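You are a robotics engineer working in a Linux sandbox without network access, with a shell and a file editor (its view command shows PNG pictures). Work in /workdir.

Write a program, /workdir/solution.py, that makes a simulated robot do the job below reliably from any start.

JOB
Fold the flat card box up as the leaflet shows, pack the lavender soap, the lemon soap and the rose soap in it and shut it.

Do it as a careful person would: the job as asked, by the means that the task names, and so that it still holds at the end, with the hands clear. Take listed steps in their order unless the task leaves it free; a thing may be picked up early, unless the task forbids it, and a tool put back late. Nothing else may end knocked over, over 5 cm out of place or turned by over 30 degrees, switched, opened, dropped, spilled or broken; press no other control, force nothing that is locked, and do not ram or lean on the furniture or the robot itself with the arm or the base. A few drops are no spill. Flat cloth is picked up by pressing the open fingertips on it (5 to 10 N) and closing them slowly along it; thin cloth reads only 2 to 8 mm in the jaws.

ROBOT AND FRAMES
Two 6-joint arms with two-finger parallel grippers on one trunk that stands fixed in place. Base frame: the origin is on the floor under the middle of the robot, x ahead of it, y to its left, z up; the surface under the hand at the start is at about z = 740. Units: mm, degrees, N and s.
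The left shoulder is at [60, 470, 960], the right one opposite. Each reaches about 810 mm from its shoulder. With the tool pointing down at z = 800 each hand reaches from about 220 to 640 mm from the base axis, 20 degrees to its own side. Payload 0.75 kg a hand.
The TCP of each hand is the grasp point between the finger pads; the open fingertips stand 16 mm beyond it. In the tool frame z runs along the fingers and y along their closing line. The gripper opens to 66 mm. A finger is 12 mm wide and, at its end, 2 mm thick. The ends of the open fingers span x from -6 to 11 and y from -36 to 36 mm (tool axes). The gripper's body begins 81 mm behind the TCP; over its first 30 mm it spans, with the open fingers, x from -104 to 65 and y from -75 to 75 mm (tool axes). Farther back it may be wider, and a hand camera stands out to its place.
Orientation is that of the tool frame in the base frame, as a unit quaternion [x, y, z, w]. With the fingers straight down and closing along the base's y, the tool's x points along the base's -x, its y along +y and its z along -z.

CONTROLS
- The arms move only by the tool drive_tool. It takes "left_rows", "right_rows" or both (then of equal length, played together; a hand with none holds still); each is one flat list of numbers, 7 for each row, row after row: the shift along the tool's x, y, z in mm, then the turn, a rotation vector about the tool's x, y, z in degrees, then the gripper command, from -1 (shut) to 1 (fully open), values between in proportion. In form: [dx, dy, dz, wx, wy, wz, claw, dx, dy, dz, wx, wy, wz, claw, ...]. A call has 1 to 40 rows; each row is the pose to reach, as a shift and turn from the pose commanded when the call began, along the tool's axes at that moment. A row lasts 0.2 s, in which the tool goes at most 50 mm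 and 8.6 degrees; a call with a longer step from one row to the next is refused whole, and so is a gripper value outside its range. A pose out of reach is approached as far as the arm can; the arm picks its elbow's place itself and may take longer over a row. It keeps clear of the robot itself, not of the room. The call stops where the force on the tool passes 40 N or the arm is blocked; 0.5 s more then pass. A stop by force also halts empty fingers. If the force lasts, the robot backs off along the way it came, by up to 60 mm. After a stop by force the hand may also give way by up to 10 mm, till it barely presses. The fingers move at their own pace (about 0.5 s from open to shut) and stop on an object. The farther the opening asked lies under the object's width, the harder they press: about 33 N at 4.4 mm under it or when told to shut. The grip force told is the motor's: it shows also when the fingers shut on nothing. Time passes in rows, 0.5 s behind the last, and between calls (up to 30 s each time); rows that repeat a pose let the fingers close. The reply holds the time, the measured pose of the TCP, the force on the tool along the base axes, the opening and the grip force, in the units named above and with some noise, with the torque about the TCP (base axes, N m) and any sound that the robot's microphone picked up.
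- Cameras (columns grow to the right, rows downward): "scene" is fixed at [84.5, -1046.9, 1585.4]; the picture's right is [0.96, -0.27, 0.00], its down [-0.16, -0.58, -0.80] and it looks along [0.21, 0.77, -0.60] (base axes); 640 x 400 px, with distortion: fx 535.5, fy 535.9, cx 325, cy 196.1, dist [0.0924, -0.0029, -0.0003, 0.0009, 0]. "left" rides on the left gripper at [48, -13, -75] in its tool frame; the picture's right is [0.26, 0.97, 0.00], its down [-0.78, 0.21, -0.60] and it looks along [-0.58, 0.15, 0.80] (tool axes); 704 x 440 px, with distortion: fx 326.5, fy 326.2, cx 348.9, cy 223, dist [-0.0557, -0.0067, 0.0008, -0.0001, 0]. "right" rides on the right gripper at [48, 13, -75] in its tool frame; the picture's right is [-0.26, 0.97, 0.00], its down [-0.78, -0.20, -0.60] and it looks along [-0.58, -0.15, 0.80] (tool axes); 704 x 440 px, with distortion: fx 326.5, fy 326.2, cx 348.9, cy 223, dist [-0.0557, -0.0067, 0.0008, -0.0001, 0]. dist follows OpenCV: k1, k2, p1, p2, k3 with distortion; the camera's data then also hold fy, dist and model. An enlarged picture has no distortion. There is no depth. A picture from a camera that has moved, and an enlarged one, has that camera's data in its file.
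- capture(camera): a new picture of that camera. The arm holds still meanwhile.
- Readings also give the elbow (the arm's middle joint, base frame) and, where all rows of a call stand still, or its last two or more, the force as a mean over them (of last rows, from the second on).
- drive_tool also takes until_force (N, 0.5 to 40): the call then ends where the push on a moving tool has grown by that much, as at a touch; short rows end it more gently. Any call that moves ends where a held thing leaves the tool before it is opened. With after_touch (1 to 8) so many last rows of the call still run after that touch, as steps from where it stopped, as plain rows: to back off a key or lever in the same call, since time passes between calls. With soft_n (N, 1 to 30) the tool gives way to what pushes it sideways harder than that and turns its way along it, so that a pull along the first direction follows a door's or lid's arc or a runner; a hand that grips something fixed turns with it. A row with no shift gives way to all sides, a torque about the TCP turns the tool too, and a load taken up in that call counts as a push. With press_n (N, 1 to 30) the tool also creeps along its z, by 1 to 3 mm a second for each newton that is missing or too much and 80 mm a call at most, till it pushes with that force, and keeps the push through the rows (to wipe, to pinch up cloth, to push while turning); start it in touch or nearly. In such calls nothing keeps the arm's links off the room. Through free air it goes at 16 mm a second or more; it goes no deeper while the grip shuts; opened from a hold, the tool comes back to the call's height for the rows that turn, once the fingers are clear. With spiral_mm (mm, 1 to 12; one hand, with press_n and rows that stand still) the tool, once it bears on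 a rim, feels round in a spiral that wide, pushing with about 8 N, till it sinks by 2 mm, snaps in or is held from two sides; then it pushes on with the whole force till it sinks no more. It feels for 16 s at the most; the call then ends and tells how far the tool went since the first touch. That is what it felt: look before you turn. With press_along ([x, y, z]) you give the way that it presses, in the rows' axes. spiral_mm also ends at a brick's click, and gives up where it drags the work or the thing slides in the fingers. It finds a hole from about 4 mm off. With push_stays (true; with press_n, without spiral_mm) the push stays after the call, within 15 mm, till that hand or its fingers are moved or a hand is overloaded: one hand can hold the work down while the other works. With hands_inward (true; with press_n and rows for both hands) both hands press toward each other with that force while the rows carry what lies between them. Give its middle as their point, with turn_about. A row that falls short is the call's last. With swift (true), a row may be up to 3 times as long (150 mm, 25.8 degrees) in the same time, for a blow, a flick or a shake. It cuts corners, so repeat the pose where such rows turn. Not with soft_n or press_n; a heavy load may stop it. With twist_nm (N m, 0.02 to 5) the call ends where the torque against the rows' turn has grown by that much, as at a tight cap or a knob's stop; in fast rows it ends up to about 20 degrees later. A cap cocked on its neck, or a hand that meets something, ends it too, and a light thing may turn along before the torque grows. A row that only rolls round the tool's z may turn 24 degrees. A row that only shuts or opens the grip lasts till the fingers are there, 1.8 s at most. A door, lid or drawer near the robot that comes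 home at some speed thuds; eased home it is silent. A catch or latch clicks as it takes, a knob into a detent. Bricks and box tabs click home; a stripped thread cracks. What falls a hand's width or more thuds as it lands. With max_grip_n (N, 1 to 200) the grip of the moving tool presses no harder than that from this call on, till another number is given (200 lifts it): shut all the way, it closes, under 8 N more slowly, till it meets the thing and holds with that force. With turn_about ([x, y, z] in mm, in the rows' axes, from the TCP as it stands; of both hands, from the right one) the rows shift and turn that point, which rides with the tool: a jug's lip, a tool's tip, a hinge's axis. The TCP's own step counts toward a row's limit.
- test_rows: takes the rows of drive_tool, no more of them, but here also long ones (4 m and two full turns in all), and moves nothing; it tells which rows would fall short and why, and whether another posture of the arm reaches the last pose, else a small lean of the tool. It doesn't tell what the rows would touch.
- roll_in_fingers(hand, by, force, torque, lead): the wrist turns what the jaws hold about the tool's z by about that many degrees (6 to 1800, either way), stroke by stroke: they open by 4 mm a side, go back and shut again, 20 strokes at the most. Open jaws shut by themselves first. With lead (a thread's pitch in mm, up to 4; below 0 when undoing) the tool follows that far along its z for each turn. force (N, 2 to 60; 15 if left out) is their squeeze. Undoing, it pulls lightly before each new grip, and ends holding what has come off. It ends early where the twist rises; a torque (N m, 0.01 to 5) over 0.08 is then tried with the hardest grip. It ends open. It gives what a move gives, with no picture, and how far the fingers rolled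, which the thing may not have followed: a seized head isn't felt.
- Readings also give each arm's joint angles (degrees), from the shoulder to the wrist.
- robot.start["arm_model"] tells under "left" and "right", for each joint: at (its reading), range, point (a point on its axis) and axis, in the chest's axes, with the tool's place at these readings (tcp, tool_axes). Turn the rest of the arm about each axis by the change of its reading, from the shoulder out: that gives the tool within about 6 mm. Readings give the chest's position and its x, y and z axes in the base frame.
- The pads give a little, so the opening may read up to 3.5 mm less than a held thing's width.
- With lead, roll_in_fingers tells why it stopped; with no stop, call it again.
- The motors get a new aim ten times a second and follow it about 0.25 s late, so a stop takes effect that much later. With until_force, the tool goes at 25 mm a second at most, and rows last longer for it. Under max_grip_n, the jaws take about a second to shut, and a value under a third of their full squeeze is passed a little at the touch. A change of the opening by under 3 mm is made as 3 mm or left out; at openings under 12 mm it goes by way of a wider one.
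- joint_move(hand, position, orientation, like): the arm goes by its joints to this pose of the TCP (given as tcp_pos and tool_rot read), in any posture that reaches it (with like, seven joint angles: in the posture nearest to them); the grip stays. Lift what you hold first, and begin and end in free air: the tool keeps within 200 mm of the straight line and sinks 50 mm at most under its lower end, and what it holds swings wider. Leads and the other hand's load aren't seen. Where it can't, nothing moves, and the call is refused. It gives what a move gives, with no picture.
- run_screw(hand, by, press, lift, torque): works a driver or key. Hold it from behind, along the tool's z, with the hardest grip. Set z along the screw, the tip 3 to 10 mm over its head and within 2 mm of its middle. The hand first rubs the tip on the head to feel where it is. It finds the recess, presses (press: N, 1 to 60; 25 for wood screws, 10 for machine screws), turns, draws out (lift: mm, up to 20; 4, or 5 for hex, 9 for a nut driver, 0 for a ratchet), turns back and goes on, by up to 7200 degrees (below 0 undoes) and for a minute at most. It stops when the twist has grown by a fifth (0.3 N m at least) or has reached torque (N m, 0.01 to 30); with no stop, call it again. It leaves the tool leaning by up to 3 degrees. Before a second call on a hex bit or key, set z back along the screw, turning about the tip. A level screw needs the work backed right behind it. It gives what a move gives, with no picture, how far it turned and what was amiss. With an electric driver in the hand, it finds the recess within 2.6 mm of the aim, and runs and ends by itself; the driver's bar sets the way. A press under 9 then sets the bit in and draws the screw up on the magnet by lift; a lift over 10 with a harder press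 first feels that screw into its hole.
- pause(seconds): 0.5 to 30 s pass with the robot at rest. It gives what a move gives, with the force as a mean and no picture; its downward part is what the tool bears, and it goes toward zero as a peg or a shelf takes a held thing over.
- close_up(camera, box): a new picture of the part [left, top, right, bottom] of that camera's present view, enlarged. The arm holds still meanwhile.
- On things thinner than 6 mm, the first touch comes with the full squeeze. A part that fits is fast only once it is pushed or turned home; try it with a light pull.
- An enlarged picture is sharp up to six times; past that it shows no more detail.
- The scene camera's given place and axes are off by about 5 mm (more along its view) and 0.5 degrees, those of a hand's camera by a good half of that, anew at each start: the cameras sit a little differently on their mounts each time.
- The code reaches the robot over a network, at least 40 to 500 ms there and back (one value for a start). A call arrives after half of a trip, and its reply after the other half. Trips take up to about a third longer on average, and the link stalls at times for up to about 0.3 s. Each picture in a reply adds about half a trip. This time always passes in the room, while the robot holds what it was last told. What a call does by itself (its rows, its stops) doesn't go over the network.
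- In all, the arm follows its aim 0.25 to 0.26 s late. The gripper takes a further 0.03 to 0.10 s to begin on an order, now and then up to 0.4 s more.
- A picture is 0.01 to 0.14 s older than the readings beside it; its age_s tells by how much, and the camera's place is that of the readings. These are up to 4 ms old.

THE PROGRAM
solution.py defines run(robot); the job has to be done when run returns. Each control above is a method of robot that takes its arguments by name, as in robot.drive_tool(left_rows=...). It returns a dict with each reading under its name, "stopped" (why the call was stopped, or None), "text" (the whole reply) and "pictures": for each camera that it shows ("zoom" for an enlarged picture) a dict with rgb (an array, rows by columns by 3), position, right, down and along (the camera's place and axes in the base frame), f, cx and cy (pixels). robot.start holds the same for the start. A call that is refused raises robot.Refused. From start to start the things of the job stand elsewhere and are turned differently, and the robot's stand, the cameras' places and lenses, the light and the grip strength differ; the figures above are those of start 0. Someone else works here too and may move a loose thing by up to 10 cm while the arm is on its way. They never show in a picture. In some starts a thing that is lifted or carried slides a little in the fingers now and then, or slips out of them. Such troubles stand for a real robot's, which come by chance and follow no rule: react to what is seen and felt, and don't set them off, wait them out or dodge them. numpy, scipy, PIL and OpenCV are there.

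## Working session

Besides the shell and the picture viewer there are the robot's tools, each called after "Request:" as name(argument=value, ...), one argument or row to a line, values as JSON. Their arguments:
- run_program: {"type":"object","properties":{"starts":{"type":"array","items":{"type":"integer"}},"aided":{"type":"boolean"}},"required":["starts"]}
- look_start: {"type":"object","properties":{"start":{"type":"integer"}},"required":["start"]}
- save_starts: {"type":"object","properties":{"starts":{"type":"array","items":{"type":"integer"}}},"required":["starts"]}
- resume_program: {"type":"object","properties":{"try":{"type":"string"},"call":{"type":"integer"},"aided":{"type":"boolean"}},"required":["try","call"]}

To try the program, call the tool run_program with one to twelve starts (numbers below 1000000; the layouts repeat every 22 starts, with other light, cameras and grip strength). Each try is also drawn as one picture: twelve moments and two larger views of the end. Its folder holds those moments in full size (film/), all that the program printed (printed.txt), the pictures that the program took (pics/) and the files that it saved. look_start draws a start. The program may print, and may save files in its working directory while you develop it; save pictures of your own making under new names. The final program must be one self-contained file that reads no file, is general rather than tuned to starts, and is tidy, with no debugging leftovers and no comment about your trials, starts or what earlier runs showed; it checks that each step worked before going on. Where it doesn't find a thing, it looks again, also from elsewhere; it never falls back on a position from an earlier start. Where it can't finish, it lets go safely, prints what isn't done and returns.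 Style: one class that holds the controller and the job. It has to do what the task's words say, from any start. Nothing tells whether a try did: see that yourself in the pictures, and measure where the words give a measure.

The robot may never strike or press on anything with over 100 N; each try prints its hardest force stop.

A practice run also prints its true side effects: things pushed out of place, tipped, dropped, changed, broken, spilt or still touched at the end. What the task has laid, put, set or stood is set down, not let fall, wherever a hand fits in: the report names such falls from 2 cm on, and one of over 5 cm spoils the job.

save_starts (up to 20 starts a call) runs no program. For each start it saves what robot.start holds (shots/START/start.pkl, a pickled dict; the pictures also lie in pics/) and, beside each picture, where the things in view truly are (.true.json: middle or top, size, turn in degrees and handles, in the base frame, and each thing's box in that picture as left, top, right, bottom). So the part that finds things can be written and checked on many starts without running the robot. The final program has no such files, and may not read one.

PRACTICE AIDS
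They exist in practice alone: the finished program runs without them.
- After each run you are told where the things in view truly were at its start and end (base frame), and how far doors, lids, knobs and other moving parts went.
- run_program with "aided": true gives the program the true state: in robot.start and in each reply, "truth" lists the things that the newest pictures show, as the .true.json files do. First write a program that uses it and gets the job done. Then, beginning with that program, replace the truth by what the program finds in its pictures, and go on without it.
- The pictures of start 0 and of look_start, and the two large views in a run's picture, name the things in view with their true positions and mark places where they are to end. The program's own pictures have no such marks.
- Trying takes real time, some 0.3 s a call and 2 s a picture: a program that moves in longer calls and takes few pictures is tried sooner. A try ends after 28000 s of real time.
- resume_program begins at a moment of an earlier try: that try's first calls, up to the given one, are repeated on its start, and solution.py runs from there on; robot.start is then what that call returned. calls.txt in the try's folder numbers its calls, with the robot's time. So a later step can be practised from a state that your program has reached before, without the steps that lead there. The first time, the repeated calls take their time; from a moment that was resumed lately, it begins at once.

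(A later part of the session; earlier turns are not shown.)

Request:
run_program(
  starts=[132,133,134,135,138,139,140,142,143,145,146,149],
  aided=true,
)

```text
start 132: the program ran to its end; ended at 964 s after 356 calls; force stops 0; side effects: none; picture: runs/070_start132/film.png
truly, at the start (base frame, mm): flat card box middle [330.0, -50.0, 741.0], turned -180.0 degrees; lavender soap middle [237.0, 271.0, 761.0], turned -80.0 degrees; flat card box inside top [330.0, -52.0, 743.0], turned -180.0 degrees; lemon soap middle [316.0, 281.0, 761.0], turned -85.0 degrees; rose soap middle [396.0, 290.0, 761.0], turned -79.0 degrees; flat card box front wall middle [330.0, 70.0, 741.0], turned to -0.0 degrees (shut 90.0, open 0.0); flat card box left side middle [446.0, -50.0, 741.0], turned to 0.0 degrees (shut 90.0, open 0.0); flat card box wall top middle [330.0, 98.0, 741.0], turned to -0.0 degrees (shut 90.0, open 0.0); flat card box left front ear middle [446.0, 72.0, 741.0], turned to -0.0 degrees (shut 90.0, open 0.0); flat card box inner wall middle [330.0, 125.0, 741.0], turned to 0.0 degrees (shut 90.0, open 0.0); flat card box right side middle [214.0, -50.0, 741.0], turned to 0.0 degrees (shut 90.0, open 0.0); flat card box back wall middle [330.0, -171.0, 741.0], turned to -0.0 degrees (shut 90.0, open 0.0); soap board middle [316.0, 281.0, 745.0], turned -83.0 degrees; flat card box left back ear middle [445.0, -171.0, 741.0], turned to 0.0 degrees (shut 90.0, open 0.0); flat card box lid middle [330.0, -287.0, 741.0], turned to 0.0 degrees (shut 90.0, open 0.0); flat card box left lid wing middle [436.0, -290.0, 741.0], turned to 0.0 degrees (shut 90.0, open 0.0)
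truly, at the end (base frame, mm): flat card box middle [357.0, -20.0, 741.0], turned -169.0 degrees; lavender soap middle [330.0, -65.0, 754.0], turned 101.0 degrees; flat card box inside top [358.0, -21.0, 743.0], turned -169.0 degrees; lemon soap middle [395.0, -53.0, 754.0], turned -80.0 degrees; rose soap middle [350.0, 20.0, 754.0], turned 11.0 degrees; soap board middle [316.0, 281.0, 745.0], turned -83.0 degrees; flat card box right back ear middle [312.0, -123.0, 765.0], turned to 89.5 degrees (shut 90.0, open 0.0); flat card box back wall middle [375.0, -116.0, 766.0], turned to 87.5 degrees (shut 90.0, open 0.0)
truly, parts that move: flat card box front wall turns from 90 (shut) to 0 (open) degrees: -0 at the start, -3.6 to 90.6 on the way, 89.5 at the end; flat card box left side turns from 90 (shut) to 0 (open) degrees: 0 at the start, 0 to 149.4 on the way, 89.2 at the end; flat card box wall top turns from 90 (shut) to 0 (open) degrees: -0 at the start, -0.7 to 98.6 on the way, 81.5 at the end; flat card box left front ear turns from 90 (shut) to 0 (open) degrees: -0 at the start, -38.2 to 152.2 on the way, 89.6 at the end; flat card box inner wall turns from 90 (shut) to 0 (open) degrees: 0 at the start, 0 to 109.4 on the way, 97.5 at the end; flat card box right side turns from 90 (shut) to 0 (open) degrees: 0 at the start, 0 to 156.6 on the way, 90.8 at the end; flat card box back wall turns from 90 (shut) to 0 (open) degrees: -0 at the start, -0.5 to 90.5 on the way, 87.5 at the end; flat card box left back ear turns from 90 (shut) to 0 (open) degrees: 0 at the start, -38.2 to 153.2 on the way, 89.7 at the end
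 {} [ 1.  -0.3 -0.1]
   see lavender [237.6 272.5 772.5  98.4]
   set down left [-35.  -39.   11.2] tilt 7 gap 46.7
   fit [np.int64(164), np.int64(164), np.int64(164)] {} [-0.5  2.9 -0. ]
   see lavender [327.8 -64.5 764.  100.8]
   see lemon [317.2 278.8 772.5  94.8]
   see lemon [317.2 280.  772.5  94.8]
   set down left [ 35.  -39.    9.5] tilt 14 gap 45.2
   fit [np.int64(149), np.int64(149), np.int64(149)] {} [-0.9 -1.2 -0. ]
   see lemon [393.  -52.9 764.  101.6]
   see rose [395.8 288.3 772.5 100.4]
   see rose [395.7 290.4 772.5 100. ]
   set down left [ 0.  40.   9.5] tilt 0 gap 45.2
   fit [np.int64(153), np.int64(153), np.int64(153)] {} [ 0.7 -0.8  0.1]
   see rose None
   fit [np.int64(145), np.int64(149), np.int64(147)] {} [ 0.8 -0.3  0. ]
   see rose [349.9  17.8 764.   10.8]
 T [357.0, -19.0, 741.0] 11.0 tilt 0 s+ 89 s- 91 fe+ 90 fe- 90 be+ 89 be- 89 fw 90 wt 81 iw 98 bw 26 flap 77
 M [355.6 -20.1 740.5  10.7] s+ 88 s- 92 fe+ 90 fe- 90 be+ 90 be- 90 fw 90 wt 90 iw 90 bw 24 lid 4 w+ 90 w- 90 flap 76 t 878.4 call 323
  soaps {'lavender': ([330.0, -64.0, 754.0], 101.0, 0), 'lemon': ([395.0, -52.0, 754.0], -80.0, 0), 'rose': ([350.0, 21.0, 754.0], 11.0, 0)}
checkpoint 15 call 323 t 878.4
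>> 15 shut the lid real 1710 cpu 72
  ['bw', 'lid'] m 10 right hold [ 0. 93. 20.] tilt 0 k [   0. -286.  113.] q [ 28.  14. 104.  52.  59. -10.] call 323
   fit [np.int64(293), np.int64(283), np.int64(294)] {} [ 1.   0.3 -0.1]
 7:-4/-1/6 9:-0/-2/5 13:2/-1/6 17:-1/-1/9 21:0/-1/9 30:1/-0/8 42:-1/-1/9 54:0/-1/9 65:-1/-1/11 73:0/-1/12
 86:-2/-1/7 89:1/-1/5 89:0/-1/5   fit [np.int64(413), np.int64(408), np.int64(406), np.int64(400)] {'lid': 85} [-2.6 -0.9  0.3]
 T [357.0, -20.0, 741.0] 11.0 tilt 0 s+ 89 s- 91 be+ 90 be- 90 wt 82 bw 88 lid 93 w+ 88 w- 88 flap 87
 M [354.1 -21.  740.5  10.9] s+ 88 s- 92 fe+ 90 fe- 90 be+ 90 be- 90 fw 90 wt 90 iw 90 bw 90 lid 85 w+ 90 w- 90 flap 76 t 960.6 call 354
  soaps {'lavender': ([330.0, -65.0, 754.0], 101.0, 0), 'lemon': ([395.0, -53.0, 754.0], -80.0, 0), 'rose': ([350.0, 20.0, 754.0], 11.0, 0)}
checkpoint 16 call 354 t 960.6
DONE
 T! [357.0, -20.0, 741.0] 11.0 tilt 0 s+ 89 s- 91 be+ 90 be- 90 wt 82 bw 88 lid 93 w+ 88 w- 88 flap 87
 M! [354.1 -21.  740.5  10.9] s+ 88 s- 92 fe+ 90 fe- 90 be+ 90 be- 90 fw 90 wt 90 iw 90 bw 90 lid 85 w+ 90 w- 90 flap 76 t 960.6 call 355
  soaps {'lavender': ([330.0, -65.0, 754.0], 101.0, 0), 'lemon': ([395.0, -53.0, 754.0], -80.0, 0), 'rose': ([350.0, 20.0, 754.0], 11.0, 0)}
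end t 964.2 real 1862

start 133: the program ran to its end; ended at 1114 s after 396 calls; force stops 0; side effects: none; picture: runs/070_start133/film.png
truly, at the start (base frame, mm): flat card box middle [339.0, -127.0, 741.0], turned 135.0 degrees; lavender soap middle [496.0, 158.0, 761.0], turned -131.0 degrees; flat card box inside top [338.0, -129.0, 743.0], turned 135.0 degrees; lemon soap middle [553.0, 102.0, 761.0], turned -136.0 degrees; rose soap middle [610.0, 46.0, 761.0], turned -130.0 degrees; flat card box right front ear middle [344.0, 41.0, 741.0], turned to -0.0 degrees (shut 90.0, open 0.0); flat card box back wall middle [254.0, -213.0, 741.0], turned to -0.0 degrees (shut 90.0, open 0.0); flat card box right side middle [257.0, -46.0, 741.0], turned to 0.0 degrees (shut 90.0, open 0.0); flat card box left side middle [421.0, -209.0, 741.0], turned to 0.0 degrees (shut 90.0, open 0.0); soap board middle [553.0, 102.0, 745.0], turned -134.0 degrees; flat card box inner wall middle [463.0, -4.0, 741.0], turned to 0.0 degrees (shut 90.0, open 0.0); flat card box front wall middle [425.0, -42.0, 741.0], turned to -0.0 degrees (shut 90.0, open 0.0); flat card box wall top middle [444.0, -23.0, 741.0], turned to -0.0 degrees (shut 90.0, open 0.0); flat card box left back ear middle [336.0, -294.0, 741.0], turned to 0.0 degrees (shut 90.0, open 0.0); flat card box left front ear middle [507.0, -123.0, 741.0], turned to -0.0 degrees (shut 90.0, open 0.0); flat card box lid middle [172.0, -295.0, 741.0], turned to 0.0 degrees (shut 90.0, open 0.0)
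truly, at the end (base frame, mm): flat card box middle [373.0, -35.0, 741.0], turned 179.0 degrees; lavender soap middle [331.0, -74.0, 754.0], turned -91.0 degrees; flat card box inside top [373.0, -36.0, 743.0], turned 179.0 degrees; lemon soap middle [401.0, -77.0, 754.0], turned -91.0 degrees; rose soap middle [374.0, 7.0, 754.0], turned 178.0 degrees; card box leaflet middle [556.0, -477.0, 873.0], turned -126.0 degrees; flat card box back wall middle [371.0, -132.0, 766.0], turned to 87.4 degrees (shut 90.0, open 0.0); flat card box right back ear middle [307.0, -127.0, 765.0], turned to 89.5 degrees (shut 90.0, open 0.0); flat card box left back ear middle [436.0, -129.0, 765.0], turned to 89.4 degrees (shut 90.0, open 0.0)
truly, parts that move: flat card box right front ear turns from 90 (shut) to 0 (open) degrees: -0 at the start, -64 to 153.7 on the way, 89.6 at the end; flat card box back wall turns from 90 (shut) to 0 (open) degrees: -0 at the start, -0.4 to 90.5 on the way, 87.4 at the end; flat card box right side turns from 90 (shut) to 0 (open) degrees: 0 at the start, 0 to 157.1 on the way, 91 at the end; flat card box left side turns from 90 (shut) to 0 (open) degrees: 0 at the start, 0 to 158.8 on the way, 90.1 at the end; flat card box inner wall turns from 90 (shut) to 0 (open) degrees: 0 at the start, 0 to 109.7 on the way, 96.4 at the end; flat card box front wall turns from 90 (shut) to 0 (open) degrees: -0 at the start, -2.5 to 90.6 on the way, 89.5 at the end; flat card box wall top turns from 90 (shut) to 0 (open) degrees: -0 at the start, -0.7 to 98.1 on the way, 82.7 at the end; flat card box left back ear turns from 90 (shut) to 0 (open) degrees: 0 at the start, -71.7 to 152.6 on the way, 89.4 at the end
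.2]
   set down left [-35.  -39.    9.5] tilt 14 gap 45.2
   fit [np.int64(211), np.int64(181), np.int64(179)] {} [-1.5 -1.2  0.3]
   see lavender [327.8 -75.4 765.   89.2]
   see lemon [557.4 122.  773.5  46.4]
   see lemon [556.4 122.9 773.5  45.2]
   set down left [ 35.  -39.   11.2] tilt 16 gap 46.8
   fit [np.int64(153), np.int64(151), np.int64(153)] {} [ 2.4  0.9 -0.5]
   see lemon [396.6 -77.  765.   89.2]
   see rose None
   see rose [617.   69.9 773.5  52.4]
drag left [-95.1  73.2   0. ] -> [-93.4  73.2  -0. ] tilt 30
   see rose None
   see rose [524.1 142.7 773.5  52. ]
   see rose [524.1 142.1 773.5  51.2]
   set down left [ 0.  40.   9.5] tilt 0 gap 45.4
   fit [np.int64(167), np.int64(165), np.int64(166)] {} [-1.3  1.1  0.6]
   see rose [370.    9.6 765.   -2. ]
 T [373.0, -35.0, 741.0] -1.0 tilt 0 s+ 90 s- 91 be+ 89 be- 89 fw 90 wt 83 iw 96 bw 20 lid 6 w- 89 flap 77
 M [369.3 -32.7 741.5  -1. ] s+ 94 s- 92 fe+ 90 fe- 90 be+ 90 be- 90 fw 90 wt 90 iw 90 bw 22 lid 4 w+ 90 w- 90 flap 76 t 1023.3 call 363
  soaps {'lavender': ([331.0, -74.0, 754.0], -91.0, 0), 'lemon': ([401.0, -77.0, 754.0], -91.0, 0), 'rose': ([374.0, 7.0, 754.0], 178.0, 0)}
checkpoint 15 call 363 t 1023.3
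>> 15 shut the lid real 2045 cpu 62
  ['bw', 'lid'] m 10 right hold [ 0. 93. 20.] tilt 0 k [   0. -289.  107.] q [ 28.   6. 115.  55.  49.  -5.] call 363
   fit [np.int64(145), np.int64(146), np.int64(146)] {} [ 0.1 -1.9 -0. ]
 7:-2/-1/6 9:0/-1/6 14:0/-1/6 18:1/-0/9 21:-0/-0/10 30:-1/-1/9 42:1/-0/10 54:0/0/10 65:0/0/9 73:-1/-0/9
 86:0/0/7 89:-3/-1/10 89:-3/-2/5   fit [np.int64(308), np.int64(346), np.int64(346), np.int64(345)] {'lid': 86} [-3.3  0.9  1.6]
 T [373.0, -35.0, 741.0] -1.0 tilt 0 s+ 90 s- 91 be+ 89 be- 90 wt 83 iw 96 bw 87 lid 93 w+ 90 w- 89 flap 86
 M [366.1 -33.6 741.5   0.5] s+ 94 s- 92 fe+ 90 fe- 90 be+ 90 be- 90 fw 90 wt 90 iw 90 bw 90 lid 86 w+ 90 w- 90 flap 76 t 1109.3 call 394
  soaps {'lavender': ([331.0, -74.0, 754.0], -91.0, 0), 'lemon': ([401.0, -77.0, 754.0], -91.0, 0), 'rose': ([374.0, 7.0, 754.0], 178.0, 0)}
checkpoint 16 call 394 t 1109.3
DONE
 T! [373.0, -35.0, 741.0] -1.0 tilt 0 s+ 90 s- 91 be+ 89 be- 90 wt 83 iw 96 bw 87 lid 93 w+ 90 w- 89 flap 86
 M! [366.1 -33.6 741.5   0.5] s+ 94 s- 92 fe+ 90 fe- 90 be+ 90 be- 90 fw 90 wt 90 iw 90 bw 90 lid 86 w+ 90 w- 90 flap 76 t 1109.3 call 395
  soaps {'lavender': ([331.0, -74.0, 754.0], -91.0, 0), 'lemon': ([401.0, -77.0, 754.0], -91.0, 0), 'rose': ([374.0, 7.0, 754.0], 178.0, 0)}
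end t 1114.0 real 2210

start 134: the program ran to its end; ended at 1018 s after 362 calls; force stops 0; side effects: none; picture: runs/070_start134/film.png
truly, at the start (base frame, mm): flat card box middle [339.0, -127.0, 741.0], turned 135.0 degrees; lavender soap middle [513.0, 192.0, 761.0], turned -134.0 degrees; flat card box inside top [338.0, -129.0, 743.0], turned 135.0 degrees; lemon soap middle [568.0, 134.0, 761.0], turned -139.0 degrees; rose soap middle [623.0, 76.0, 761.0], turned -133.0 degrees; flat card box right front ear middle [344.0, 41.0, 741.0], turned to -0.0 degrees (shut 90.0, open 0.0); flat card box right side middle [257.0, -46.0, 741.0], turned to 0.0 degrees (shut 90.0, open 0.0); flat card box back wall middle [254.0, -213.0, 741.0], turned to -0.0 degrees (shut 90.0, open 0.0); flat card box left side middle [421.0, -209.0, 741.0], turned to 0.0 degrees (shut 90.0, open 0.0); flat card box front wall middle [425.0, -42.0, 741.0], turned to -0.0 degrees (shut 90.0, open 0.0); flat card box right back ear middle [173.0, -131.0, 741.0], turned to 0.0 degrees (shut 90.0, open 0.0); soap board middle [568.0, 134.0, 745.0], turned -137.0 degrees; flat card box wall top middle [444.0, -23.0, 741.0], turned to -0.0 degrees (shut 90.0, open 0.0); flat card box left back ear middle [336.0, -294.0, 741.0], turned to 0.0 degrees (shut 90.0, open 0.0); flat card box inner wall middle [463.0, -4.0, 741.0], turned to 0.0 degrees (shut 90.0, open 0.0); flat card box left front ear middle [507.0, -123.0, 741.0], turned to -0.0 degrees (shut 90.0, open 0.0)
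truly, at the end (base frame, mm): flat card box middle [371.0, -37.0, 741.0], turned -168.0 degrees; lavender soap middle [341.0, -84.0, 754.0], turned -78.0 degrees; flat card box inside top [371.0, -38.0, 743.0], turned -168.0 degrees; lemon soap middle [415.0, -74.0, 754.0], turned 103.0 degrees; rose soap middle [360.0, 0.0, 754.0], turned -169.0 degrees; card box leaflet middle [689.0, -433.0, 873.0], turned -134.0 degrees; flat card box right back ear middle [327.0, -141.0, 765.0], turned to 89.5 degrees (shut 90.0, open 0.0); flat card box back wall middle [390.0, -132.0, 766.0], turned to 87.4 degrees (shut 90.0, open 0.0)
truly, parts that move: flat card box right front ear turns from 90 (shut) to 0 (open) degrees: -0 at the start, -62.1 to 153.4 on the way, 89.6 at the end; flat card box right side turns from 90 (shut) to 0 (open) degrees: 0 at the start, 0 to 157 on the way, 91.3 at the end; flat card box back wall turns from 90 (shut) to 0 (open) degrees: -0 at the start, -0.5 to 90.5 on the way, 87.4 at the end; flat card box left side turns from 90 (shut) to 0 (open) degrees: 0 at the start, 0 to 156.4 on the way, 91.3 at the end; flat card box front wall turns from 90 (shut) to 0 (open) degrees: -0 at the start, -5.9 to 90.6 on the way, 89.5 at the end; flat card box right back ear turns from 90 (shut) to 0 (open) degrees: 0 at the start, -66.1 to 151.5 on the way, 89.5 at the end; flat card box wall top turns from 90 (shut) to 0 (open) degrees: -0 at the start, -0.6 to 98.9 on the way, 82.1 at the end; flat card box left back ear turns from 90 (shut) to 0 (open) degrees: 0 at the start, -64 to 151.4 on the way, 89.5 at the end
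r [512.8 191.2 775.2  45.2]
   set down left [-35.  -39.    9.5] tilt 14 gap 45.2
   fit [np.int64(142), np.int64(144), np.int64(145)] {} [-0.3  0.7  0.5]
   see lavender [341.6 -84.7 766.7 101.2]
   see lemon [566.  134.4 775.2  41.2]
   see lemon [564.8 134.  775.2  40. ]
   set down left [ 35.  -39.    9.5] tilt 25 gap 45.4
   fit [np.int64(170), np.int64(169), np.int64(170)] {} [-0.  -0.4 -0.6]
   see lemon [416.3 -78.1 766.7 101.6]
   see rose [620.4  75.5 775.2  47.2]
drag left [-88.   81.5   0. ] -> [-88.8  79.7  -0. ] tilt 30
   see rose [531.8 155.  775.2  47.6]
   see rose [531.5 156.9 775.2  47.2]
   set down left [ 0.  40.   9.5] tilt 0 gap 45.1
   fit [np.int64(191), np.int64(190), np.int64(190)] {} [0.3 1.1 0.3]
   see rose [360.1  -2.7 766.7  13.2]
 T [371.0, -37.0, 741.0] 12.0 tilt 0 s+ 91 s- 91 fe+ 90 fe- 90 be+ 88 be- 89 fw 90 wt 82 iw 97 bw 24 flap 78
 M [372.1 -39.4 743.2  11.9] s+ 93 s- 94 fe+ 90 fe- 90 be+ 90 be- 90 fw 90 wt 90 iw 90 bw 22 lid 4 w+ 90 w- 90 flap 76 t 918.3 call 329
  soaps {'lavender': ([341.0, -84.0, 754.0], -78.0, 0), 'lemon': ([415.0, -74.0, 754.0], 102.0, 0), 'rose': ([360.0, 0.0, 754.0], -169.0, 0)}
checkpoint 15 call 329 t 918.3
>> 15 shut the lid real 1886 cpu 57
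  ['bw', 'lid'] m 10 right hold [ 0. 93. 20.] tilt 0 k [   0. -289.  106.] q [ 24.  15. 101.  51.  64. -12.] call 329
   fit [np.int64(103), np.int64(101), np.int64(100)] {} [-1.1  0.6 -0.3]
 7:-1/-0/6 9:-1/-1/6 14:-1/-1/5 18:-1/-1/8 21:1/-1/10 30:-1/-1/9 42:-1/-2/10 54:1/-1/10 65:0/-1/10 73:-0/-1/11
 86:-0/-0/6 89:-3/-1/5 89:-3/-2/7   fit [np.int64(333), np.int64(323), np.int64(337), np.int64(337)] {'lid': 86} [ 0.3 -2.9  0.5]
 T [371.0, -37.0, 741.0] 12.0 tilt 0 s+ 91 s- 91 fe- 90 be+ 90 be- 90 wt 82 bw 87 lid 94 w+ 90 w- 90 flap 86
 M [371.8 -41.8 743.2  12. ] s+ 93 s- 94 fe+ 90 fe- 90 be+ 90 be- 90 fw 90 wt 90 iw 90 bw 90 lid 86 w+ 90 w- 90 flap 76 t 1011.5 call 360
  soaps {'lavender': ([341.0, -84.0, 754.0], -78.0, 0), 'lemon': ([415.0, -74.0, 754.0], 103.0, 0), 'rose': ([360.0, 0.0, 754.0], -169.0, 0)}
checkpoint 16 call 360 t 1011.5
DONE
 T! [371.0, -37.0, 741.0] 12.0 tilt 0 s+ 91 s- 91 fe- 90 be+ 90 be- 90 wt 82 bw 87 lid 94 w+ 90 w- 90 flap 86
 M! [371.8 -41.8 743.2  12. ] s+ 93 s- 94 fe+ 90 fe- 90 be+ 90 be- 90 fw 90 wt 90 iw 90 bw 90 lid 86 w+ 90 w- 90 flap 76 t 1011.5 call 361
  soaps {'lavender': ([341.0, -84.0, 754.0], -78.0, 0), 'lemon': ([415.0, -74.0, 754.0], 103.0, 0), 'rose': ([360.0, 0.0, 754.0], -169.0, 0)}
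end t 1018.1 real 2060

start 135: the program ran to its end; ended at 966 s after 356 calls; force stops 0; side effects: none; picture: runs/070_start135/film.png
truly, at the start (base frame, mm): flat card box middle [330.0, 0.0, 741.0], turned -180.0 degrees; lavender soap middle [235.0, 309.0, 761.0], turned -81.0 degrees; flat card box inside top [330.0, -2.0, 743.0], turned -180.0 degrees; lemon soap middle [315.0, 317.0, 761.0], turned -86.0 degrees; rose soap middle [394.0, 325.0, 761.0], turned -80.0 degrees; flat card box right side middle [214.0, 0.0, 741.0], turned to 0.0 degrees (shut 90.0, open 0.0); flat card box front wall middle [330.0, 120.0, 741.0], turned to -0.0 degrees (shut 90.0, open 0.0); flat card box right front ear middle [214.0, 122.0, 741.0], turned to -0.0 degrees (shut 90.0, open 0.0); flat card box wall top middle [330.0, 148.0, 741.0], turned to -0.0 degrees (shut 90.0, open 0.0); flat card box back wall middle [330.0, -121.0, 741.0], turned to -0.0 degrees (shut 90.0, open 0.0); soap board middle [315.0, 317.0, 745.0], turned -84.0 degrees; flat card box right back ear middle [215.0, -121.0, 741.0], turned to 0.0 degrees (shut 90.0, open 0.0); flat card box inner wall middle [330.0, 175.0, 741.0], turned to 0.0 degrees (shut 90.0, open 0.0); flat card box left side middle [446.0, 0.0, 741.0], turned to 0.0 degrees (shut 90.0, open 0.0); flat card box left front ear middle [446.0, 122.0, 741.0], turned to -0.0 degrees (shut 90.0, open 0.0); flat card box left back ear middle [445.0, -121.0, 741.0], turned to 0.0 degrees (shut 90.0, open 0.0)
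truly, at the end (base frame, mm): flat card box middle [350.0, -18.0, 741.0], turned -165.0 degrees; lavender soap middle [392.0, -49.0, 754.0], turned 105.0 degrees; flat card box inside top [350.0, -19.0, 743.0], turned -165.0 degrees; lemon soap middle [320.0, -64.0, 754.0], turned -75.0 degrees; rose soap middle [336.0, 21.0, 754.0], turned -164.0 degrees; soap board middle [315.0, 317.0, 745.0], turned -84.0 degrees; flat card box right back ear middle [312.0, -125.0, 765.0], turned to 89.5 degrees (shut 90.0, open 0.0); flat card box back wall middle [375.0, -112.0, 766.0], turned to 87.4 degrees (shut 90.0, open 0.0)
truly, parts that move: flat card box right side turns from 90 (shut) to 0 (open) degrees: 0 at the start, 0 to 158.1 on the way, 90.8 at the end; flat card box front wall turns from 90 (shut) to 0 (open) degrees: -0 at the start, -3.8 to 90.7 on the way, 89.5 at the end; flat card box right front ear turns from 90 (shut) to 0 (open) degrees: -0 at the start, -69.6 to 153.2 on the way, 89.6 at the end; flat card box wall top turns from 90 (shut) to 0 (open) degrees: -0 at the start, -0.8 to 98.2 on the way, 81.1 at the end; flat card box back wall turns from 90 (shut) to 0 (open) degrees: -0 at the start, -0.7 to 90.5 on the way, 87.4 at the end; flat card box right back ear turns from 90 (shut) to 0 (open) degrees: 0 at the start, -66 to 152.5 on the way, 89.5 at the end; flat card box inner wall turns from 90 (shut) to 0 (open) degrees: 0 at the start, 0 to 109.3 on the way, 97.9 at the end; flat card box left side turns from 90 (shut) to 0 (open) degrees: 0 at the start, 0 to 147.6 on the way, 89.2 at the end
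4 306.1 772.7  99.6]
   fit [np.int64(273), np.int64(274), np.int64(272)] {} [2.5 0.4 0.1]
   see lavender [245.3 308.4 772.7  98.4]
   set down left [ 35.  -39.   11.2] tilt 16 gap 46.4
   fit [np.int64(163), np.int64(165), np.int64(162)] {} [-1.1  2.8  0.1]
   see lavender [399.  -50.3 764.2 106.4]
   see lemon [325.4 316.4 772.7  94.4]
   see lemon [326.6 314.5 772.7  93.6]
   set down left [-35.  -39.    9.5] tilt 14 gap 45.2
   fit [np.int64(214), np.int64(220), np.int64(217)] {} [ 0.6 -0.9 -0.4]
   see lemon [327.8 -65.9 764.2 105.2]
   see rose [405.1 324.1 772.7  99.6]
   see rose [404.3 323.7 772.7  97.6]
   set down left [ 0.  40.   9.5] tilt 0 gap 45.2
   fit [np.int64(144), np.int64(139), np.int64(143)] {} [-0.3  0.4  0.4]
   see rose [344.1  17.5 764.2  13.6]
 T [350.0, -19.0, 741.0] 15.0 tilt 0 s+ 89 s- 91 fe+ 90 fe- 90 be+ 89 be- 89 fw 90 wt 81 iw 98 bw 28 flap 77
 M [355.7 -20.4 740.7  15.4] s+ 87 s- 94 fe+ 90 fe- 90 be+ 90 be- 90 fw 90 wt 90 iw 90 bw 26 lid 4 w+ 90 w- 90 flap 76 t 876.9 call 323
  soaps {'lavender': ([392.0, -48.0, 754.0], 106.0, 0), 'lemon': ([320.0, -64.0, 754.0], -75.0, 0), 'rose': ([336.0, 21.0, 754.0], -163.0, 0)}
checkpoint 15 call 323 t 876.9
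>> 15 shut the lid real 1708 cpu 65
  ['bw', 'lid'] m 10 right hold [ 0. 93. 20.] tilt 0 k [   0. -281.  120.] q [ 27.  17.  99.  50.  64. -12.] call 323
   fit [np.int64(225), np.int64(221), np.int64(221)] {} [-2.8 -0.7  0.2]
 7:-3/-1/6 9:-0/-1/6 13:1/-1/5 17:-1/-1/9 20:0/-1/10 30:1/-1/8 42:1/0/9 54:-1/-0/9 65:0/-0/10 73:0/-0/11
 86:-1/-0/10 89:1/-0/5 89:1/0/5   fit [np.int64(374), np.int64(375), np.int64(364), np.int64(373)] {'lid': 86} [ 0.7 -0.7 -0.5]
 T [350.0, -18.0, 741.0] 15.0 tilt 0 s+ 89 s- 91 fe- 90 be+ 90 be- 90 wt 81 bw 87 lid 93 w+ 88 w- 89 flap 87
 M [354.  -22.3 740.7  15.1] s+ 87 s- 94 fe+ 90 fe- 90 be+ 90 be- 90 fw 90 wt 90 iw 90 bw 90 lid 86 w+ 90 w- 90 flap 76 t 960.6 call 354
  soaps {'lavender': ([392.0, -49.0, 754.0], 105.0, 0), 'lemon': ([320.0, -64.0, 754.0], -75.0, 0), 'rose': ([336.0, 21.0, 754.0], -164.0, 0)}
checkpoint 16 call 354 t 960.6
DONE
 T! [350.0, -18.0, 741.0] 15.0 tilt 0 s+ 89 s- 91 fe- 90 be+ 90 be- 90 wt 81 bw 87 lid 93 w+ 88 w- 89 flap 87
 M! [354.  -22.3 740.7  15.1] s+ 87 s- 94 fe+ 90 fe- 90 be+ 90 be- 90 fw 90 wt 90 iw 90 bw 90 lid 86 w+ 90 w- 90 flap 76 t 960.6 call 355
  soaps {'lavender': ([392.0, -49.0, 754.0], 105.0, 0), 'lemon': ([320.0, -64.0, 754.0], -75.0, 0), 'rose': ([336.0, 21.0, 754.0], -164.0, 0)}
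end t 965.9 real 1874

start 138: the program ran to its end; ended at 334 s after 142 calls; force stops 3, the hardest at 40 N; side effects: none; picture: runs/070_start138/film.png
truly, at the start (base frame, mm): flat card box middle [268.0, -198.0, 741.0], turned 135.0 degrees; lavender soap middle [416.0, 95.0, 761.0], turned -129.0 degrees; flat card box inside top [267.0, -199.0, 743.0], turned 135.0 degrees; lemon soap middle [475.0, 41.0, 761.0], turned -134.0 degrees; rose soap middle [534.0, -13.0, 761.0], turned -128.0 degrees; flat card box left side middle [350.0, -280.0, 741.0], turned to 0.0 degrees (shut 90.0, open 0.0); flat card box left front ear middle [437.0, -193.0, 741.0], turned to -0.0 degrees (shut 90.0, open 0.0); flat card box right front ear middle [273.0, -30.0, 741.0], turned to -0.0 degrees (shut 90.0, open 0.0); soap board middle [475.0, 41.0, 745.0], turned -132.0 degrees; flat card box left back ear middle [265.0, -365.0, 741.0], turned to 0.0 degrees (shut 90.0, open 0.0); flat card box inner wall middle [392.0, -74.0, 741.0], turned to 0.0 degrees (shut 90.0, open 0.0); flat card box wall top middle [373.0, -93.0, 741.0], turned to -0.0 degrees (shut 90.0, open 0.0); flat card box front wall middle [354.0, -113.0, 741.0], turned to -0.0 degrees (shut 90.0, open 0.0); flat card box back wall middle [183.0, -284.0, 741.0], turned to -0.0 degrees (shut 90.0, open 0.0); flat card box right side middle [187.0, -116.0, 741.0], turned to 0.0 degrees (shut 90.0, open 0.0); card box leaflet middle [631.0, -501.0, 873.0], turned -139.0 degrees
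truly, at the end (base frame, mm): flat card box middle [362.0, -220.0, 741.0], turned 146.0 degrees; lavender soap middle [416.0, 95.0, 761.0], turned -129.0 degrees; flat card box inside top [361.0, -221.0, 743.0], turned 146.0 degrees; lemon soap middle [475.0, 41.0, 761.0], turned -134.0 degrees; rose soap middle [534.0, -13.0, 761.0], turned -128.0 degrees; flat card box left back ear middle [386.0, -375.0, 766.0], turned to -36.2 degrees (shut 90.0, open 0.0); flat card box left lid wing middle [315.0, -478.0, 742.0], turned to 0.0 degrees (shut 90.0, open 0.0); flat card box lid middle [229.0, -416.0, 741.0], turned to -0.0 degrees (shut 90.0, open 0.0); flat card box back wall middle [294.0, -320.0, 741.0], turned to 0.0 degrees (shut 90.0, open 0.0); flat card box left side middle [437.0, -271.0, 766.0], turned to 91.6 degrees (shut 90.0, open 0.0); flat card box lid flap middle [167.0, -507.0, 741.0], turned to -0.0 degrees (shut 90.0, open 0.0); card box leaflet middle [631.0, -501.0, 873.0], turned -139.0 degrees; flat card box right lid wing middle [140.0, -359.0, 742.0], turned to 0.0 degrees (shut 90.0, open 0.0); flat card box right back ear middle [199.0, -255.0, 742.0], turned to 0.1 degrees (shut 90.0, open 0.0); flat card box left front ear middle [517.0, -184.0, 766.0], turned to -36.1 degrees (shut 90.0, open 0.0); flat card box right side middle [266.0, -155.0, 742.0], turned to 0.4 degrees (shut 90.0, open 0.0)
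truly, parts that move: flat card box left side turns from 90 (shut) to 0 (open) degrees: 0 at the start, 0 to 157.7 on the way, 91.6 at the end; flat card box left front ear turns from 90 (shut) to 0 (open) degrees: -0 at the start, -68.4 to -0 on the way, -36.1 at the end; flat card box right front ear turns from 90 (shut) to 0 (open) degrees: -0 at the start, -0 to 0.3 on the way, 0.2 at the end; flat card box left back ear turns from 90 (shut) to 0 (open) degrees: 0 at the start, -68.4 to 0 on the way, -36.2 at the end; flat card box inner wall turns from 90 (shut) to 0 (open) degrees: 0 at the start, 0 to 0 on the way, -0 at the end; flat card box wall top turns from 90 (shut) to 0 (open) degrees: -0 at the start, -0 to -0 on the way, -0 at the end; flat card box front wall turns from 90 (shut) to 0 (open) degrees: -0 at the start, -0 to 0.2 on the way, 0.1 at the end; flat card box back wall turns from 90 (shut) to 0 (open) degrees: -0 at the start, -0.4 to 0.1 on the way, 0 at the end

 M [ 267.2 -199.   744.6  -45.4] s+ 92 fe+ -36 be+ -36 t 152.4 call 70
checkpoint 2 call 70 t 152.4
>> 2 raise a side real 256 cpu 12
carry right [ 355. -220.] -33.361846525590906
   fit [np.int64(252), np.int64(253), np.int64(248)] {} [-2.9 -0.9  0. ]
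  ['s-'] m 9 left hold [19. 64.  3.] tilt 21 k [-119.   80.    2.] q [ 68.  65.  39.  -4.  71. -54.] call 78
   fit [np.int64(203), np.int64(203), np.int64(203)] {} [1.7 1.7 0.1]
 14:6/2/30 34:21/8/18  ! 219.5 stopped in row 3 (left hand): the force on the tool passed its limit at 40 N (the readings are from after the stop); the commanded pose is now the measured one {}

Trouble: stopped in row 3 (left hand): the force on the tool passed its limit at 40 N (the readings are from after the stop); the commanded pose is now the measured one
 T! [355.0, -215.0, 741.0] -33.0 tilt 0 s+ 92 s- 1 fe+ -36 be+ -36
 M! [ 354.5 -218.7  744.6  -33.2] s+ 92 s- 34 fe+ -36 be+ -36 t 219.5 call 94
   fit [np.int64(212), np.int64(212), np.int64(212), np.int64(212)] {'s-': 0} [ 1.7  1.4 -0.6]
  ['s-'] m 10 left hold [19. 64.  3.] tilt 26 k [-119.   80.    2.] q [ 67.  64.  41.  -4.  70. 125.] call 102
   fit [np.int64(170), np.int64(168), np.int64(168)] {} [-0.3  0.9  0.2]
  ! 267.7 stopped in row 9 (left hand): the force on the tool passed its limit at 40 N (the readings are from after the stop); the commanded pose is now the measured one {}

Trouble: stopped in row 9 (left hand): the force on the tool passed its limit at 40 N (the readings are from after the stop); the commanded pose is now the measured one
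 T! [358.0, -216.0, 741.0] -33.0 tilt 0 s+ 92 fe+ -36 be+ -36
 M! [ 357.  -217.6  744.6  -33.6] s+ 92 fe+ -36 be+ -36 t 267.7 call 115
   fit [np.int64(232), np.int64(232), np.int64(228), np.int64(228)] {'s-': -1} [ 5.4 -0.4 -0.6]
  ['s-'] m 10 left hold [38. 64.  3.] tilt 12 k [-119.   80.    2.] q [ 67.  66.  38.  -3.  72. 124.] call 123
   fit [np.int64(162), np.int64(161), np.int64(162)] {} [-1.8 -0.2  0.4]
  ! 320.0 stopped in row 10 (left hand): the force on the tool passed its limit at 40 N (the readings are from after the stop); the commanded pose is now the measured one {}

Trouble: stopped in row 10 (left hand): the force on the tool passed its limit at 40 N (the readings are from after the stop); the commanded pose is now the measured one
FAILED raise a side
 T! [360.0, -219.0, 741.0] -34.0 tilt 0 s+ 92 fe+ -36 be+ -36
 M! [ 359.7 -220.   744.6  -33.7] s+ 92 fe+ -36 be+ -36 t 320.0 call 136
end t 333.4 real 614

start 139: the program ran to its end; ended at 763 s after 287 calls; force stops 0; side effects: soap board was pushed out of place; picture: runs/070_start139/film.png
truly, at the start (base frame, mm): flat card box middle [268.0, -198.0, 741.0], turned 135.0 degrees; lavender soap middle [454.0, 103.0, 761.0], turned -137.0 degrees; flat card box inside top [267.0, -199.0, 743.0], turned 135.0 degrees; lemon soap middle [505.0, 42.0, 761.0], turned -142.0 degrees; rose soap middle [556.0, -20.0, 761.0], turned -136.0 degrees; flat card box right front ear middle [273.0, -30.0, 741.0], turned to -0.0 degrees (shut 90.0, open 0.0); flat card box inner wall middle [392.0, -74.0, 741.0], turned to 0.0 degrees (shut 90.0, open 0.0); flat card box wall top middle [373.0, -93.0, 741.0], turned to -0.0 degrees (shut 90.0, open 0.0); soap board middle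 [505.0, 42.0, 745.0], turned -140.0 degrees; flat card box front wall middle [354.0, -113.0, 741.0], turned to -0.0 degrees (shut 90.0, open 0.0); flat card box left side middle [350.0, -280.0, 741.0], turned to 0.0 degrees (shut 90.0, open 0.0); flat card box left front ear middle [437.0, -193.0, 741.0], turned to -0.0 degrees (shut 90.0, open 0.0); flat card box left back ear middle [265.0, -365.0, 741.0], turned to 0.0 degrees (shut 90.0, open 0.0); flat card box back wall middle [183.0, -284.0, 741.0], turned to -0.0 degrees (shut 90.0, open 0.0); flat card box right side middle [187.0, -116.0, 741.0], turned to 0.0 degrees (shut 90.0, open 0.0); card box leaflet middle [467.0, -540.0, 873.0], turned -139.0 degrees
truly, at the end (base frame, mm): flat card box middle [344.0, -57.0, 741.0], turned -170.0 degrees; flat card box inside top [344.0, -58.0, 743.0], turned -170.0 degrees; lemon soap middle [443.0, 188.0, 761.0], turned -170.0 degrees; rose soap middle [459.0, 110.0, 761.0], turned -165.0 degrees; flat card box lid flap middle [397.0, -347.0, 894.0], turned to -5.8 degrees (shut 90.0, open 0.0); card box leaflet middle [467.0, -540.0, 873.0], turned -139.0 degrees; flat card box right lid wing middle [294.0, -268.0, 841.0], turned to 90.1 degrees (shut 90.0, open 0.0); flat card box lid middle [381.0, -262.0, 824.0], turned to 9.7 degrees (shut 90.0, open 0.0); flat card box left lid wing middle [486.0, -245.0, 826.0], turned to 0.1 degrees (shut 90.0, open 0.0); flat card box back wall middle [365.0, -172.0, 754.0], turned to 30.1 degrees (shut 90.0, open 0.0); flat card box right back ear middle [297.0, -160.0, 765.0], turned to 89.4 degrees (shut 90.0, open 0.0); soap board middle [443.0, 189.0, 745.0], turned -169.0 degrees; flat card box left back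 ear middle [424.0, -137.0, 765.0], turned to 88.7 degrees (shut 90.0, open 0.0)
truly, parts that move: flat card box right front ear turns from 90 (shut) to 0 (open) degrees: -0 at the start, -59.6 to 152.7 on the way, 89.6 at the end; flat card box inner wall turns from 90 (shut) to 0 (open) degrees: 0 at the start, 0 to 110.1 on the way, 97.8 at the end; flat card box wall top turns from 90 (shut) to 0 (open) degrees: -0 at the start, -0.8 to 98.7 on the way, 81.2 at the end; flat card box front wall turns from 90 (shut) to 0 (open) degrees: -0 at the start, -2.6 to 90.6 on the way, 89.5 at the end; flat card box left side turns from 90 (shut) to 0 (open) degrees: 0 at the start, 0 to 158.6 on the way, 91.3 at the end; flat card box left front ear turns from 90 (shut) to 0 (open) degrees: -0 at the start, -71.4 to 151.2 on the way, 89.6 at the end; flat card box left back ear turns from 90 (shut) to 0 (open) degrees: 0 at the start, -71.4 to 152.9 on the way, 88.7 at the end; flat card box back wall turns from 90 (shut) to 0 (open) degrees: -0 at the start, -1.9 to 30.1 on the way, 30.1 at the end
.int64(238), np.int64(239)] {} [-8.4 -7.  -1.8]
  ['bw'] m 10 right hold [-0. 93. 20.] tilt 0 k [   0. -337.   13.] q [44.  4. 94.  6. 76. 45.] call 235
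   fit [np.int64(137), np.int64(137), np.int64(137)] {} [ 0.3 -0.8 -0.3]
 1:-5/-2/7 2:-2/-2/6 2:-1/-2/7 2:2/-1/9 2:0/-1/9 2:0/-1/11 2:0/-1/10 2:-1/-1/11
   fit [np.int64(182), np.int64(182), np.int64(181), np.int64(181)] {'bw': 39} [ -5.1 -10.4   0.5]
 T [333.0, -64.0, 741.0] -1.0 tilt 0 s+ 91 s- 90 fe+ 90 fe- 90 be- 90 fw 90 wt 82 iw 99 flap 1
 M [326.5 -78.1 742.9  -1.3] s+ 94 s- 92 fe+ 90 fe- 90 be+ 90 be- 90 fw 90 wt 90 iw 90 bw 39 lid 5 flap 1 t 657.5 call 255
checkpoint 11 call 255 t 657.5
>> 11 fold a wing of the lid real 1349 cpu 41
carry left [340. -60.] 10.745720347923967
   fit [np.int64(90), np.int64(99), np.int64(93)] {} [-1.3 -3.2 -1.8]
  ['bw', 'w-'] m 4 right hold [-0. 93. 20.] tilt 0 k [-114. -245.  137.] q [ 18.   2. 122.  25.  69. 112.] call 263
   fit [np.int64(126), np.int64(126), np.int64(126)] {} [ 3.1 -6.2 -0.3]

   fit [np.int64(181), np.int64(182), np.int64(181), np.int64(181)] {'bw': 34} [2.3 6.8 0.2]
 T [344.0, -57.0, 741.0] 10.0 tilt 0 s+ 91 s- 90 fe+ 90 fe- 90 be+ 89 be- 89 fw 90 wt 82 iw 99 flap -6
 M [344.6 -62.  742.9   8.7] s+ 94 s- 92 fe+ 90 fe- 90 be+ 90 be- 90 fw 90 wt 90 iw 90 bw 34 lid 5 w- 90 flap 1 t 719.8 call 275
checkpoint 12 call 275 t 719.8
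>> 12 fold a wing of the lid real 1478 cpu 45
Trouble: there is no place for the box where the hands can work on it
 T! [344.0, -57.0, 741.0] 10.0 tilt 0 s+ 91 s- 90 fe+ 90 fe- 90 be+ 89 be- 89 fw 90 wt 82 iw 99 flap -6
 M! [344.6 -62.  742.9   8.7] s+ 94 s- 92 fe+ 90 fe- 90 be+ 90 be- 90 fw 90 wt 90 iw 90 bw 34 lid 5 w- 90 flap 1 t 719.8 call 276
   fit [np.int64(199), np.int64(199), np.int64(199)] {} [-2.3  0.7  0.2]
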